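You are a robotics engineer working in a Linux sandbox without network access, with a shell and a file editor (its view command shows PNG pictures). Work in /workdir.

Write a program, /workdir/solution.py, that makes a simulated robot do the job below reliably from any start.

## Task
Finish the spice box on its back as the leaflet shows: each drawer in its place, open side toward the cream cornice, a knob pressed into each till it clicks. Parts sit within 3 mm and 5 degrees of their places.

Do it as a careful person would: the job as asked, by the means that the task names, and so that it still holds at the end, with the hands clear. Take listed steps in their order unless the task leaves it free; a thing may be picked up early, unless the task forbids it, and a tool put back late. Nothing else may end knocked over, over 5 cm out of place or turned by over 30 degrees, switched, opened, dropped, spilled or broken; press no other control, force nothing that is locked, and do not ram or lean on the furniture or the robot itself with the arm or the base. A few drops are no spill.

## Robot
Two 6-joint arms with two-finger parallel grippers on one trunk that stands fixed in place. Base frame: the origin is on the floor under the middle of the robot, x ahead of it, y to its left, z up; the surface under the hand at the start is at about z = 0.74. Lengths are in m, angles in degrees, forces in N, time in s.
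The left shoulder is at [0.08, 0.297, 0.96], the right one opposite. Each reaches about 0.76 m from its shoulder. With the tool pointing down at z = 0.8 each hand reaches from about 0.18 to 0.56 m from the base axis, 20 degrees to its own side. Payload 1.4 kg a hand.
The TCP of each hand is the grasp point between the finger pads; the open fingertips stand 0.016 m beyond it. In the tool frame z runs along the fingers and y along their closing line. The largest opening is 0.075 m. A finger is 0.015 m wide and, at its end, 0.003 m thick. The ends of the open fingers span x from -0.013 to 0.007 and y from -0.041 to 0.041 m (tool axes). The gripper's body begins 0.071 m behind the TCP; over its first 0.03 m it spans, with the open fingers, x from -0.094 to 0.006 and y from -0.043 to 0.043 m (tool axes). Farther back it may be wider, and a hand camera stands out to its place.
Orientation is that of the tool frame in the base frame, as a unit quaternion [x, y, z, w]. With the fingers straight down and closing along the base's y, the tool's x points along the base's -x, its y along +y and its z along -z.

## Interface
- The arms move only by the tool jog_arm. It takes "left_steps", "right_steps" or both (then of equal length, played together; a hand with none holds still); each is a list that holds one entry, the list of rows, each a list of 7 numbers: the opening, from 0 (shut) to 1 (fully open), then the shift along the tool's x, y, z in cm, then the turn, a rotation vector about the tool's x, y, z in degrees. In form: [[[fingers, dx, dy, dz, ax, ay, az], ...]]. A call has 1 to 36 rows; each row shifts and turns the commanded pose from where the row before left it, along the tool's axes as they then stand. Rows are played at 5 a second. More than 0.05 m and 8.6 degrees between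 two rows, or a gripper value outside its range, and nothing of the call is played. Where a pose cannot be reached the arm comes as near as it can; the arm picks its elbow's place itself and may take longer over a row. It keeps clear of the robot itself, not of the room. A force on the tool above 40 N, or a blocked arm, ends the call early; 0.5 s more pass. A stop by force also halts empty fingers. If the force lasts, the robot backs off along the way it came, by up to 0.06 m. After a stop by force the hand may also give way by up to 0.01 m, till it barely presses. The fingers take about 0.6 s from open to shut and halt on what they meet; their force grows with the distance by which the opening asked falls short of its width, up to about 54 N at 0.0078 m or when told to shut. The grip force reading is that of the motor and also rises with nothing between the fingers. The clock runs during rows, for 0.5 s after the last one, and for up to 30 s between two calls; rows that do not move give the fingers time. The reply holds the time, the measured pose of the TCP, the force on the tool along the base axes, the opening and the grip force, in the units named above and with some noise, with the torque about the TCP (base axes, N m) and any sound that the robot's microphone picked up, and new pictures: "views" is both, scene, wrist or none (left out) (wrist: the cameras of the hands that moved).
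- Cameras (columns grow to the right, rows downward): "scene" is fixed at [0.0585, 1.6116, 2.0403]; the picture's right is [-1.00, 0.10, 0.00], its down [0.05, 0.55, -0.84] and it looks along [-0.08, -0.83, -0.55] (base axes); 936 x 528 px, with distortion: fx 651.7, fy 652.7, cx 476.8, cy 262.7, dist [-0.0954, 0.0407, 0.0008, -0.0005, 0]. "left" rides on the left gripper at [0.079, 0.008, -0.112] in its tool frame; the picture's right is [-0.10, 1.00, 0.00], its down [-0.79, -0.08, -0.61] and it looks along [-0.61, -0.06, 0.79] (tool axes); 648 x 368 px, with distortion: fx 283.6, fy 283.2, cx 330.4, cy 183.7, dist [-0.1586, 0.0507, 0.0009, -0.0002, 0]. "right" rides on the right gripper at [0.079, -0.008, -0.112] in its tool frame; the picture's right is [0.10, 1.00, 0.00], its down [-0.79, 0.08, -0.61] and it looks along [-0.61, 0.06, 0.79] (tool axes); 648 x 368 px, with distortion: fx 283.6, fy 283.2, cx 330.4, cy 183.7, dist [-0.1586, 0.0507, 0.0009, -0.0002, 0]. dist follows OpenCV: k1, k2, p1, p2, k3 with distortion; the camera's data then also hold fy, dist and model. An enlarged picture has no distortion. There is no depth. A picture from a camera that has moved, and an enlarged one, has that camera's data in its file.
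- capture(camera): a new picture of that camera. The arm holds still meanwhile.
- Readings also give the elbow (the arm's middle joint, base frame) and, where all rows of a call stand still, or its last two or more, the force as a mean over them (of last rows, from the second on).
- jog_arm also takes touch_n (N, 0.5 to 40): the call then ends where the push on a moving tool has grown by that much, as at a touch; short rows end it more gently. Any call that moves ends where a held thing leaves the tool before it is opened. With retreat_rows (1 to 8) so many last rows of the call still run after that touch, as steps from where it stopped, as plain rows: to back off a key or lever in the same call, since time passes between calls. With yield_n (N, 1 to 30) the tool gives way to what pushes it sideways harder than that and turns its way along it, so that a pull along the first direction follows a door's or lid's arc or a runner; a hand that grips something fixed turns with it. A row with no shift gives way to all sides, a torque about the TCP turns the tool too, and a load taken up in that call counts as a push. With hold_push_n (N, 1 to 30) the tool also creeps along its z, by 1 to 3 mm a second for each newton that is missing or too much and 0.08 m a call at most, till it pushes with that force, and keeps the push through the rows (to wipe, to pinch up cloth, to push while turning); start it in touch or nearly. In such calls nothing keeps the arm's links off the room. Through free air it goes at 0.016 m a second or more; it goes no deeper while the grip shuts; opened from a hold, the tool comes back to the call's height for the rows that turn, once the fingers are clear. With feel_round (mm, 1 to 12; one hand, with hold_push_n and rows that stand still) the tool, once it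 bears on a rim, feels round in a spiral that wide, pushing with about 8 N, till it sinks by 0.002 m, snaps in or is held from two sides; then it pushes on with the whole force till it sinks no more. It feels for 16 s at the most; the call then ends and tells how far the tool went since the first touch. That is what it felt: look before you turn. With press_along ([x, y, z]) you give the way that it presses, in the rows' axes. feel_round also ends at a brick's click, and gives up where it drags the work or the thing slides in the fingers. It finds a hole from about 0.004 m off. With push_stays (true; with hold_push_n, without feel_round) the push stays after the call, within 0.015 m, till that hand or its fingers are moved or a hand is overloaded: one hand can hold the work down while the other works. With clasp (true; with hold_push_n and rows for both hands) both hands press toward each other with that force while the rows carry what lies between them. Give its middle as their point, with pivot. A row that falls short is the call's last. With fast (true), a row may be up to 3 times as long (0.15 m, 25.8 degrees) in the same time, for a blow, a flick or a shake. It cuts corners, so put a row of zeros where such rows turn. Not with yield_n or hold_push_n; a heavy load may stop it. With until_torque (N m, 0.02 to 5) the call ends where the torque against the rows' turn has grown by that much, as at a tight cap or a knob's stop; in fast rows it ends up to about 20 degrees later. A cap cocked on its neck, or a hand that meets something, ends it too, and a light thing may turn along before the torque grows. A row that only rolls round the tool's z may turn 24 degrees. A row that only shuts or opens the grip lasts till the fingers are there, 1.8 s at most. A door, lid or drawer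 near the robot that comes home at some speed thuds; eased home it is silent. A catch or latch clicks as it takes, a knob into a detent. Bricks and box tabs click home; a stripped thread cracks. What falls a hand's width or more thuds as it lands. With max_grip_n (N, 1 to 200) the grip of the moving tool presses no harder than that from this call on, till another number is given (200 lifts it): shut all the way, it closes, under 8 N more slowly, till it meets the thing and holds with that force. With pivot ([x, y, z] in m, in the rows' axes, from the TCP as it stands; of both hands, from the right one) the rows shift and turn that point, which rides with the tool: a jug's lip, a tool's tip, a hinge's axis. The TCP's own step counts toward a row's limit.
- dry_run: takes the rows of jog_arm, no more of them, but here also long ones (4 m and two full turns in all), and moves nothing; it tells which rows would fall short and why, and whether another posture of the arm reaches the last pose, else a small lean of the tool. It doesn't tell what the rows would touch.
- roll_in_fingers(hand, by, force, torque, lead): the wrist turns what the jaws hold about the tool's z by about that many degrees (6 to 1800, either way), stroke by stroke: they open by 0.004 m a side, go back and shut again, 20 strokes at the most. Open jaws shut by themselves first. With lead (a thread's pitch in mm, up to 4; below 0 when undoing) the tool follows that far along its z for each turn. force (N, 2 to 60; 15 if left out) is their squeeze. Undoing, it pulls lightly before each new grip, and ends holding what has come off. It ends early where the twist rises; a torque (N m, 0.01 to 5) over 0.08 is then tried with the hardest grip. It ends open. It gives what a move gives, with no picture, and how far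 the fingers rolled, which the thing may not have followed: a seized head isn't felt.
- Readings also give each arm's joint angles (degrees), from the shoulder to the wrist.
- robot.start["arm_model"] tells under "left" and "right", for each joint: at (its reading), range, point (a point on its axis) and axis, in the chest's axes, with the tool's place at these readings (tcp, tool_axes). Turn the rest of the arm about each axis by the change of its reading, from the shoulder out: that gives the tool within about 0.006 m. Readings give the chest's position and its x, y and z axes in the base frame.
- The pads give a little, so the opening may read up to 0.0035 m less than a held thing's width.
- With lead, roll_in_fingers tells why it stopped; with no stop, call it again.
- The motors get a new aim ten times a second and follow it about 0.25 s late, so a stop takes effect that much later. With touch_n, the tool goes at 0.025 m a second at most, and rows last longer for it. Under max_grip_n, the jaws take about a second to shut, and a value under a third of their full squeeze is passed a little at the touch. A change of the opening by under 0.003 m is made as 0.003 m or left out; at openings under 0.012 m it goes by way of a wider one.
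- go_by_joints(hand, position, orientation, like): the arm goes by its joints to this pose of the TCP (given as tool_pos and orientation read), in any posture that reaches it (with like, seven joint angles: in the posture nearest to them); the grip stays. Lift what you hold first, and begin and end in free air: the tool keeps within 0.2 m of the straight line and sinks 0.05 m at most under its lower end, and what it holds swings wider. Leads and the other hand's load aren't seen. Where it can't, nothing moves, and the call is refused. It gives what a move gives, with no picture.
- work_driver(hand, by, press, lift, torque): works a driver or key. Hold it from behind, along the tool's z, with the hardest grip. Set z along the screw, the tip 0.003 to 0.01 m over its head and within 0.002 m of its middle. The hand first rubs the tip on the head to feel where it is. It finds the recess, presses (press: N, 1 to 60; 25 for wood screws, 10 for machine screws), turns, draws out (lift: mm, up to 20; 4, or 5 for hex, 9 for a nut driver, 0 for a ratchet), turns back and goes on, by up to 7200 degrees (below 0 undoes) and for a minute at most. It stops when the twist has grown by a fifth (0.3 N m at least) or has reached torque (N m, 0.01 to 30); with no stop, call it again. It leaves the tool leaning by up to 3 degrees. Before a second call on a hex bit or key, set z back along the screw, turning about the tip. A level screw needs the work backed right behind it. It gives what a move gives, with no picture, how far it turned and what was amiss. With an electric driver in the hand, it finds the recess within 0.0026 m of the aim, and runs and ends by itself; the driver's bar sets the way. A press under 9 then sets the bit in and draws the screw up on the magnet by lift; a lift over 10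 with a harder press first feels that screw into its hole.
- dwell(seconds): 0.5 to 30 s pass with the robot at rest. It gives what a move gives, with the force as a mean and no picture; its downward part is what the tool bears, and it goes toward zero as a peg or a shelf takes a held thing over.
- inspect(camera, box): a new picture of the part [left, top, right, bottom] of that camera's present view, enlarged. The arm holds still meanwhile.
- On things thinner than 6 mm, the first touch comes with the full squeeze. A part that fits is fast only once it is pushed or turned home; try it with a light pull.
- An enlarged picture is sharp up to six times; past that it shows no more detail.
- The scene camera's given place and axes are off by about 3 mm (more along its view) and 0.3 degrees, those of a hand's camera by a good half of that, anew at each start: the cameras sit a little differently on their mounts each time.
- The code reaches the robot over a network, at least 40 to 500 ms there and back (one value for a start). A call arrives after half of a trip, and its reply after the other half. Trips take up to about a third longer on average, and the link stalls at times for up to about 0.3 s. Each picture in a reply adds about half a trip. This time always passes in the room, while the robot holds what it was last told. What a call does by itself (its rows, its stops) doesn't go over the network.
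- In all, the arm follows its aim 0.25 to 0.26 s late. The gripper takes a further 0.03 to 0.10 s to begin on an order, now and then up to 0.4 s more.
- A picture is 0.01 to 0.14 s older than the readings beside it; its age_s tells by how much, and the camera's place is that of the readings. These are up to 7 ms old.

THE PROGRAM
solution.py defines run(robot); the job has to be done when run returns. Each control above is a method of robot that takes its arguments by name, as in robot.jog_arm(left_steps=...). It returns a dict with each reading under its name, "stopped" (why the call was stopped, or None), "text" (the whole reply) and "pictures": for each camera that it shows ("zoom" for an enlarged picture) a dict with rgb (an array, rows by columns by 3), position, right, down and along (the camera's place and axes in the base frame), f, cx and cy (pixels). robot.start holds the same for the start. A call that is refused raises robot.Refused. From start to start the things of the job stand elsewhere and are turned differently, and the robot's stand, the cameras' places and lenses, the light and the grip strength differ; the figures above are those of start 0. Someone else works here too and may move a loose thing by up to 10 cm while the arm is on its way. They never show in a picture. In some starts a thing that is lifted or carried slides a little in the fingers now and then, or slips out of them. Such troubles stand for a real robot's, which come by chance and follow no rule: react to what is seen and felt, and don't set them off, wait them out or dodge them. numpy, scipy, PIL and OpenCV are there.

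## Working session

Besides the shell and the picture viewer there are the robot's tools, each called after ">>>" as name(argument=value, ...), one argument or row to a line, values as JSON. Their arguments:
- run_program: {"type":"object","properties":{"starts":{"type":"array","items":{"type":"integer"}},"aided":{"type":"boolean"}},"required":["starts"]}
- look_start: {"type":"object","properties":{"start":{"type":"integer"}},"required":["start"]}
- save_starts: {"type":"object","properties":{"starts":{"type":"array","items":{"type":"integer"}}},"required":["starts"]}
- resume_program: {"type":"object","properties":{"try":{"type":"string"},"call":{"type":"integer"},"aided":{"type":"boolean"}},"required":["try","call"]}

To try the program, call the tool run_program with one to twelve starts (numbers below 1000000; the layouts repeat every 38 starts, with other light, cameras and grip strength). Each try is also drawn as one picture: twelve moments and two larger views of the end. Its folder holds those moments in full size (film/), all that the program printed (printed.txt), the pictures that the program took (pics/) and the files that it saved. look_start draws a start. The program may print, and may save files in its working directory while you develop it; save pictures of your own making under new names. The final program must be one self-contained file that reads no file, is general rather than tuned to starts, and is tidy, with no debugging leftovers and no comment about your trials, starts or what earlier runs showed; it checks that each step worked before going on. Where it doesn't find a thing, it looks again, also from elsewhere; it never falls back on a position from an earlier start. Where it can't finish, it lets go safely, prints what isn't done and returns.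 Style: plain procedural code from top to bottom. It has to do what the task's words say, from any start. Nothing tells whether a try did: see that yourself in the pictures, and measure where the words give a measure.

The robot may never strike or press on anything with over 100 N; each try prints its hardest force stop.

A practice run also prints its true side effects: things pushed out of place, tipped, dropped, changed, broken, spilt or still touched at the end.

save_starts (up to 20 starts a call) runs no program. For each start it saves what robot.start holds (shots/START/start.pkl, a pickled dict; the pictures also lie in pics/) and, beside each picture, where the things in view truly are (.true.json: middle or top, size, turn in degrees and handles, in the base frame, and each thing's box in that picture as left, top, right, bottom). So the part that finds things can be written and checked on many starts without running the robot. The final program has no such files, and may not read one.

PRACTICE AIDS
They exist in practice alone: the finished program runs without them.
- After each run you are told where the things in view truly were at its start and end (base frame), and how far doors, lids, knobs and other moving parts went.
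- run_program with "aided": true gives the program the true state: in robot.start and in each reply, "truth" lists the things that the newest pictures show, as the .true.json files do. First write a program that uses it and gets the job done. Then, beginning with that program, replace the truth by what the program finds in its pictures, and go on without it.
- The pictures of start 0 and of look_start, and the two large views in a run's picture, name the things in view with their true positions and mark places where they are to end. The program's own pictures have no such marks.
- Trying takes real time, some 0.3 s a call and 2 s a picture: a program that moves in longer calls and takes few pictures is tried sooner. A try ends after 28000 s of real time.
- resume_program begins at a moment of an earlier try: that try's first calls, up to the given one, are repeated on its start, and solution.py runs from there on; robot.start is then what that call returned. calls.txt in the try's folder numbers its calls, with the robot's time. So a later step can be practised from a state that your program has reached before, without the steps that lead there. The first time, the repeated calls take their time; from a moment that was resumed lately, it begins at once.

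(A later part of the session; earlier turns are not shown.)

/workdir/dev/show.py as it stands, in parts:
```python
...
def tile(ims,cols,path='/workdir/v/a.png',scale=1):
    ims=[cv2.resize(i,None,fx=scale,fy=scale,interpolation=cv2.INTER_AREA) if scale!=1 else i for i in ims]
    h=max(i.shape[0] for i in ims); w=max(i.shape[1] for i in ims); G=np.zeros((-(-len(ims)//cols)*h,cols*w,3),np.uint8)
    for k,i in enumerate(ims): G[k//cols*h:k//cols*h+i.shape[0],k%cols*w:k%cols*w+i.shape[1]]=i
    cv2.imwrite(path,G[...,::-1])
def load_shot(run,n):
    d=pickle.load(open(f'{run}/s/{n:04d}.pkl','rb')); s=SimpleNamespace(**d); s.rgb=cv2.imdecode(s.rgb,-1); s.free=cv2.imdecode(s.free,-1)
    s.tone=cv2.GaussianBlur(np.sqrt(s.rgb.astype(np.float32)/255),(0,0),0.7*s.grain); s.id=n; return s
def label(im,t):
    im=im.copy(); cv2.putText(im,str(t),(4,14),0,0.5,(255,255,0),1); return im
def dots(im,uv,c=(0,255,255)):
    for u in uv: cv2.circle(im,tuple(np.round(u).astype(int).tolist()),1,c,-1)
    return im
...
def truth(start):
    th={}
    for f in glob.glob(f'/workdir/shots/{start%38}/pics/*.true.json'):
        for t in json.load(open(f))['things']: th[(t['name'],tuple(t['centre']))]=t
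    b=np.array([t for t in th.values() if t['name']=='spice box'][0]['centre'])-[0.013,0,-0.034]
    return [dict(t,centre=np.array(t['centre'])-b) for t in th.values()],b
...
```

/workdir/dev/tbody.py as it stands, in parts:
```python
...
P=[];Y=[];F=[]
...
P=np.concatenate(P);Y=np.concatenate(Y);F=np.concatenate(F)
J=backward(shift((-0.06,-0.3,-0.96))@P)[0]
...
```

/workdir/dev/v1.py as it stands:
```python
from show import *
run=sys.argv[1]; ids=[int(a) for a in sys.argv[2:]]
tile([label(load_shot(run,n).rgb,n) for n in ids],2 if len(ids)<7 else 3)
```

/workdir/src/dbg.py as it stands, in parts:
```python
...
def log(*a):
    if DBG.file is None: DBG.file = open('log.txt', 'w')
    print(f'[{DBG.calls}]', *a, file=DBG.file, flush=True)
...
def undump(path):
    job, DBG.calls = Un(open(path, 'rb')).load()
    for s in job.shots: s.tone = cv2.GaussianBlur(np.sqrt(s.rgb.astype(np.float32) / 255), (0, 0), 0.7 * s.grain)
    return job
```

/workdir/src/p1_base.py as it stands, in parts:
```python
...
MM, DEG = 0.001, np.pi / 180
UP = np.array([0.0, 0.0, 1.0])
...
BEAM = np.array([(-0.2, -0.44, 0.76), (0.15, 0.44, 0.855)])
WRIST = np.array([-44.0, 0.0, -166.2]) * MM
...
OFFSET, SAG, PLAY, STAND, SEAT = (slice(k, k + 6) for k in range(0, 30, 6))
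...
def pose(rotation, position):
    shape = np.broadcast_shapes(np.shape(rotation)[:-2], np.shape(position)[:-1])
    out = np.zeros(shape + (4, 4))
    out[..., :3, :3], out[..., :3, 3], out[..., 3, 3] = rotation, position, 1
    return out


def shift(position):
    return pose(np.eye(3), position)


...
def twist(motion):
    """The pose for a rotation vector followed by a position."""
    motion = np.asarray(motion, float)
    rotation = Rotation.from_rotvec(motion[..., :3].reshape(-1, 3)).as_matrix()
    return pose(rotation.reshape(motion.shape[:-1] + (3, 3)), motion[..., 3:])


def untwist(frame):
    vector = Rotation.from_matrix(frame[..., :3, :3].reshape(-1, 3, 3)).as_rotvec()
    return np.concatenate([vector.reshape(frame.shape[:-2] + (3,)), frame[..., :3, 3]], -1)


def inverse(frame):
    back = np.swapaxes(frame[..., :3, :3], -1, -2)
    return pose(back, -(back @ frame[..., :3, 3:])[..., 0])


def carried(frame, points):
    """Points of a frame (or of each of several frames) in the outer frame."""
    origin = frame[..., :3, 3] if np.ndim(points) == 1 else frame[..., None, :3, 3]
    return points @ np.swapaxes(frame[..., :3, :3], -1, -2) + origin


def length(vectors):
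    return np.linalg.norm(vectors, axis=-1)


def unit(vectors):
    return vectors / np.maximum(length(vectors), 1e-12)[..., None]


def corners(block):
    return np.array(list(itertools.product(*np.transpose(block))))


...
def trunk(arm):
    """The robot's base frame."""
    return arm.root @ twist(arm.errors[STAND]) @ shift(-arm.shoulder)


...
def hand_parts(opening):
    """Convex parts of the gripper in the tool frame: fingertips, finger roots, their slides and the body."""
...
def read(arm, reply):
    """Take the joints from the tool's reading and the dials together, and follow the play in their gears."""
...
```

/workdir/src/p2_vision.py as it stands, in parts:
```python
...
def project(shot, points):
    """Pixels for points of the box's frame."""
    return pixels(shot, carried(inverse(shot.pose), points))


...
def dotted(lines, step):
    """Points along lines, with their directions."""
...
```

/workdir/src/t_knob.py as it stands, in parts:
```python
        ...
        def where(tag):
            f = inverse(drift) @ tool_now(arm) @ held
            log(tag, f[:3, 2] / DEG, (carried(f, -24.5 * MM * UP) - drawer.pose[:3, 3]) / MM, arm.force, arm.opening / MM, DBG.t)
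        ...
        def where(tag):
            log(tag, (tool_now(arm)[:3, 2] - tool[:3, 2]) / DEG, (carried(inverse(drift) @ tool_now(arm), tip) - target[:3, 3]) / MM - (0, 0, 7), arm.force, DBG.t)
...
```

```bash
cd /workdir/dev; cat > tbeam.py <<'EOF'
from show import *
R='../runs/023_start19'; job=undump(R+'/ready.pkl'); ims=[]
print([ (trunk(a)[:3,3]*1000, untwist(trunk(a))[:3]/DEG) for a in job.arms])
for n in map(int,sys.argv[1:]):
    s=load_shot(R,n); s.arm=[a for a in job.arms if a.name==s.hand][0]; im=s.rgb.copy()
    for B,c in ((BEAM,(255,0,0)),):
        W=[(a,b) for a,b in itertools.combinations(corners(B),2) if (a!=b).sum()==1]
        p=carried(trunk(s.arm),dotted(W,3*MM)[:,:3]); l=carried(inverse(s.pose),p); p=p[l[:,2]>0.5*length(l)]
        dots(im,project(s,p),c)
    ims.append(label(im,f'{n} {carried(inverse(trunk(s.arm)),s.pose[:3,3])*1000}'))
tile(ims,3)
EOF
python3 tbeam.py 158 161 163 243 245 165
```

```text
[(array([-351.53,   22.67, -827.66]), array([-0.11, -1.  ,  0.16])), (array([-365.47,   21.59, -827.63]), array([-0.29, -0.71, -0.07]))]
```

View /workdir/v/a.png

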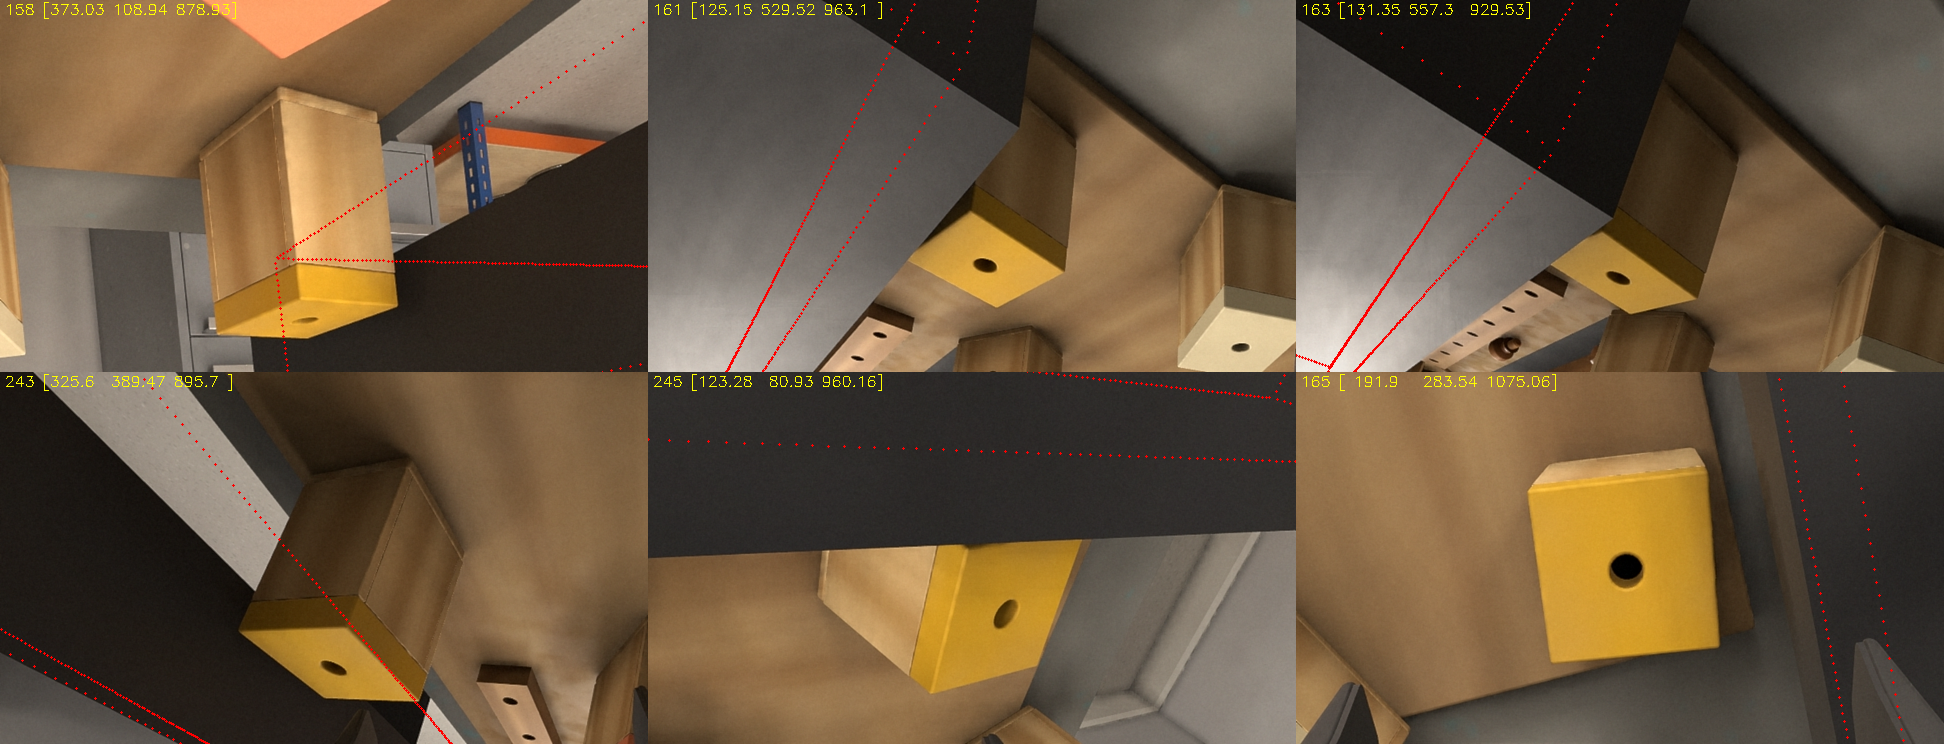

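```bash
cd /workdir/dev; cat > tbeam2.py <<'EOF'
from show import *
from scipy.optimize import least_squares
R='../runs/023_start19'; B=shift((0.365,-0.028,0.825))
def ray(n,u,v):
    s=load_shot(R,n); C=B@s.pose; return C[:3,3],unit(C[:3,:3]@np.r_[(np.array([u,v])-s.centre)/s.focus,1])
def near(rays):
    A=sum(np.eye(3)-np.outer(d,d) for o,d in rays); return np.linalg.solve(A,sum((np.eye(3)-np.outer(d,d))@o for o,d in rays))
print('corner',near([ray(161,370,126),ray(163,317,217)]))
def atx(r,x): o,d=r; return o+d*(x-o[0])/d[0]
def atz(r,z): o,d=r; return o+d*(z-o[2])/d[2]
for z in (0.87,0.88,0.89,0.9): print(z,'top edge 245',atz(ray(245,0,185),z),atz(ray(245,647,158),z),'161',atz(ray(161,170,368),z),atz(ray(161,370,126),z),atz(ray(161,175,0),z))
for x in (0.14,0.15,0.16): print(x,'low edge 243',atx(ray(243,42,0),x),atx(ray(243,253,218),x),'158',atx(ray(158,647,143),x),atx(ray(158,395,263),x),atx(ray(158,252,368),x))
EOF
python3 tbeam2.py | sed 's/0\.//g' ; python3 - <<'EOF'
from show import *
np.set_printoptions(precision=3)
exec(open('tbeam2.py').read())
for run in ['023_start2','023_start3','023_start5','023_start10','023_start13','023_start19']:
    job=undump(f'../runs/{run}/ready.pkl'); b=truth(int(run.split('start')[1]))[1]
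    print(run,[((trunk(a)[:3,3]+b)*1000).round() for a in job.arms],[((a.root@twist(a.errors[STAND]))[:3,3]+b-a.shoulder)*1000 for a in job.arms],[(untwist(trunk(a))[:3]/DEG).round(1) for a in job.arms])
EOF
```

```text
corner [16 43 86]
87 top edge 245 [16 11 87] [16 28 87] 161 [16 3  87] [16 44 87] [12 44 87]
88 top edge 245 [15 11 88] [15 25 88] 161 [15 32 88] [15 45 88] [12 45 88]
89 top edge 245 [15 11 89] [15 23 89] 161 [15 35 89] [15 46 89] [12 46 89]
9 top edge 245 [15 1  9 ] [15 21 9 ] 161 [15 37 9 ] [14 47 9 ] [12 47 9 ]
14 low edge 243 [14 33 78] [14 24 78] 158 [14 25 79] [14 35 79] [14 47 81]
15 low edge 243 [15 33 78] [15 25 79] 158 [15 24 8 ] [15 34 79] [15 46 81]
16 low edge 243 [16 34 79] [16 26 79] 158 [16 23 8 ] [16 33 8 ] [16 44 81]
corner [0.162 0.433 0.857]
0.87 top edge 245 [0.158 0.114 0.87 ] [0.158 0.276 0.87 ] 161 [0.158 0.298 0.87 ] [0.157 0.444 0.87 ] [0.123 0.444 0.87 ]
0.88 top edge 245 [0.154 0.11  0.88 ] [0.154 0.254 0.88 ] 161 [0.154 0.323 0.88 ] [0.153 0.453 0.88 ] [0.123 0.453 0.88 ]
0.89 top edge 245 [0.149 0.106 0.89 ] [0.15  0.232 0.89 ] 161 [0.15  0.348 0.89 ] [0.149 0.462 0.89 ] [0.122 0.462 0.89 ]
0.9 top edge 245 [0.145 0.102 0.9  ] [0.145 0.209 0.9  ] 161 [0.146 0.373 0.9  ] [0.145 0.471 0.9  ] [0.122 0.471 0.9  ]
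0.14 low edge 243 [0.14  0.33  0.778] [0.14  0.242 0.78 ] 158 [0.14  0.246 0.791] [0.14  0.351 0.79 ] [0.14  0.472 0.808]
0.15 low edge 243 [0.15  0.333 0.785] [0.15  0.25  0.787] 158 [0.15  0.24  0.795] [0.15  0.34  0.794] [0.15  0.456 0.811]
0.16 low edge 243 [0.16  0.336 0.791] [0.16  0.257 0.793] 158 [0.16  0.233 0.799] [0.16  0.329 0.798] [0.16  0.439 0.815]
023_start2 [array([16.,  6., -4.]), array([ 7., -2., -2.])] [array([-1.69 ,  3.168, -2.217]), array([-9.853, -1.523, -1.284])] [array([ 0.2, -1. ,  0. ]), array([-0. , -1. , -0.1])]
023_start3 [array([32.,  1., -7.]), array([19.,  2., -5.])] [array([14.071,  0.852, -6.014]), array([ 4.618,  2.063, -4.029])] [array([ 0. , -1. ,  0.1]), array([-0. , -0.9,  0.1])]
023_start5 [array([ 2.,  5., -1.]), array([18., -1., -4.])] [array([-11.27 ,   1.811,   1.007]), array([11.795,  2.121, -2.32 ])] [array([ 0.2, -0.7,  0.3]), array([-0.2, -0.3, -0.4])]
023_start10 [array([4., 8., 1.]), array([30., -7., -5.])] [array([-11.58 ,   6.835,   1.853]), array([12.879, -0.819, -2.494])] [array([ 0.1, -0.8,  0.4]), array([-0.4, -0.8, -0.5])]
023_start13 [array([15.,  1., -1.]), array([-7., -5., -0.])] [array([-1.618, -1.061,  0.275]), array([-14.635,   0.959,   1.937])] [array([ 0.1, -1. , -0. ]), array([-0.3, -0.6,  0.5])]
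023_start19 [array([13., -5., -3.]), array([-0., -6., -3.])] [array([-4.145, -3.395, -2.332]), array([-12.799,  -1.634,  -0.461])] [array([-0.1, -1. ,  0.2]), array([-0.3, -0.7, -0.1])]
```

```bash
cd /workdir/dev; cat > tbody2.py <<'EOF'
from tbody import *
from scipy.optimize import minimize
keep=F|~Y; P=P[keep]; Y=Y[keep]; J=J[keep]
def dist(W,x=0.16,z=0.86,y=0.435,zl=0.795):
    d=np.stack([W[...,0]-x,np.maximum(W[...,2]-z,zl-W[...,2]),abs(W[...,1])-y],-1); return (length(np.maximum(d,0))+np.minimum(d.max(-1),0))
parts=hand_parts(0.0375)
cam=np.array([(x, y, z) for x, z in ((90, -96), (104, -112), (88, -126), (74, -108)) for y in (-19, 0, 19)])*MM
def dense(p): return np.vstack([np.linspace(a,b,5) for a,b in itertools.combinations(p,2)])
G={'tip':dense(np.vstack(parts[:2])),'root':dense(np.vstack(parts[2:4])),'slide':dense(np.vstack(parts[4:6])),'body':dense(parts[6]),'cam':cam,'wrist':np.linspace(WRIST,WRIST+80*MM*UP,5)}
Dg=np.stack([dist(carried(P,g)).min(1) for g in G.values()],1)*1000
for k,n in enumerate(G): print(n,'free min',np.sort(Dg[~Y,k])[[0,5,20,60]].round())
def loss(m): 
    d=(Dg-m).min(1); return np.where(Y,5*np.log(1+np.clip(d/2+1,0,None)**2),np.log(1+np.clip(1-d/2,0,None)**2)).sum()
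r=minimize(loss,np.array([np.sort(Dg[~Y,k])[8] for k in range(len(G))]),method='Nelder-Mead'); print(r.x,r.fun)
d=(Dg-r.x).min(1)
for lo in np.arange(-30,40,4): s=(d>=lo)&(d<lo+4); print(lo,s.sum(),Y[s].sum())
print(np.bincount((Dg-r.x).argmin(1)[Y]))
for k in np.nonzero(Y&(d>8))[0][:25]: print(P[k,:3,3]*1000,J[k]/DEG,Dg[k].round())
EOF
python3 tbody2.py
```

```text
tip free min [-11.  -6.   3.  10.]
root free min [-4. -0.  7. 15.]
slide free min [-6. -1.  5. 14.]
body free min [-6.  4. 11. 19.]
cam free min [-21.  -9.  -3.   4.]
wrist free min [27. 40. 59. 71.]
[ 15.6   18.26   0.53  17.23  -3.92 -87.52] 1147.4433420569542
-30 19 18
-26 28 22
-22 38 30
-18 51 29
-14 67 38
-10 66 34
-6 85 33
-2 105 24
2 113 6
6 123 2
10 133 3
14 132 0
18 148 0
22 138 1
26 129 2
30 112 2
34 131 2
38 116 0
[56 96  0 82 49]
[274.55  -1.39 815.92] [-54.28  25.8  111.34  26.94   2.32 -11.15] [ 89.  71.  66.  68.  31. 139.]
[217.54  70.3  850.35] [-61.73  15.77 117.19  57.62  -4.43 102.88] [ 29.  29.  42.  58. 167.  85.]
[279.55 162.56 872.38] [-53.81  31.94 105.24  73.62  21.56  58.69] [ 86.  70.  41.  45. 198. 113.]
[308.04   3.5  791.8 ] [-47.28  40.6   93.07  45.1    4.69 -47.82] [139. 133. 129. 132.  50. 187.]
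[292.78 135.13 830.38] [-55.11  42.24  99.22  63.9   32.43  11.7 ] [104.  82.  74.  74. 104. 126.]
[256.7  153.07 872.19] [-61.64  31.02 110.2   66.44  36.6    6.86] [ 69.  52.  52.  51. 120.  95.]
[257.42  20.13 866.05] [-42.9   44.35  78.16  75.04 -29.17  15.66] [ 73.  87. 110. 130. 141. 181.]
[250.48  57.62 814.96] [-55.87  29.34 107.64  45.19   8.78  -4.88] [ 65.  48.  45.  46.  50. 116.]
[ 224.12 -110.61  833.07] [-56.55  27.28 117.94   0.57 -19.2  -56.69] [ 53.  52.  53.  56.  29. 115.]
[261.42 -48.11 808.78] [-47.91  49.75  78.7   69.58 -43.51 106.53] [ 76.  81.  84.  97. 205. 140.]
[275.71 -84.59 794.03] [-48.94  47.62  85.73  39.03 -42.56  43.92] [ 89.  97.  98. 106. 138. 158.]
[251.82 110.03 808.71] [-51.35  43.78  94.86  75.83  -4.3   83.86] [ 63.  55.  28.  40. 183.  99.]
[204.05 -82.12 841.97] [-57.88  24.39 113.66  21.85 -14.36 -69.6 ] [ 32.  29.  29.  39.  71. 106.]
[199.51 312.95 898.17] [-59.18 -51.03 163.33  67.23  32.66  83.01] [ 29.  31.  29.  40. 169.  87.]
[209.24 347.91 857.14] [ -7.66 -19.97 152.38  39.18  20.98  11.05] [ 33.  28.  30.  44.  72. 110.]
[309.48 178.67 812.5 ] [-60.46  38.67 130.2   24.89  57.82  45.03] [122.  88.  65.  53.  87.  35.]
```

```bash
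cd /workdir/dev; grep -E "blue" ../runs/023_start13/log.txt | head -8 | cut -c1-150; python3 v1.py ../runs/023_start13 $(grep -E "see blue" ../runs/023_start13/log.txt | head -6 | awk -F'[][]' '{print $2}')
```

```text
[68]   found blue 0.52 [-160.74 -345.84  -42.16] tint [-0.32 -0.58]
[70]   see blue zoom 2.7 hits 117 share 0.84 [-1.24  0.45 -0.39  2.24  0.41  1.94] [-158.64 -346.24   -5.21]
[70]   sides blue [ 0.39 -1.74 -1.51 -1.07]
[70] MOVE blue right cost 2.17 to None [-158.64 -346.24   -5.21] [ -38.89 -249.23   -6.  ] tilt 1.0 0.0 True 166.6
[72]   see blue zoom 2.1 hits 87 share 0.74 [ 0.63 -0.52  0.63 -0.3   0.58 -1.77] [-158.81 -345.63   -6.99]
[81]   held blue zoom 2.2 hits 60 share 0.61 of 7 [-0.01 -2.13  0.1  -1.31  1.07 -2.76]
[87]   see blue zoom 1.9 hits 79 share 0.68 [  0.41 -16.69   0.14  -1.4    0.5   -3.82] [ -42.53 -248.47   -9.83]
[87] MOVE blue right cost 1.17 to blue [ -42.53 -248.47   -9.83] [27.5 82.5 16. ] tilt 51.0 36.0 True 207.7
```

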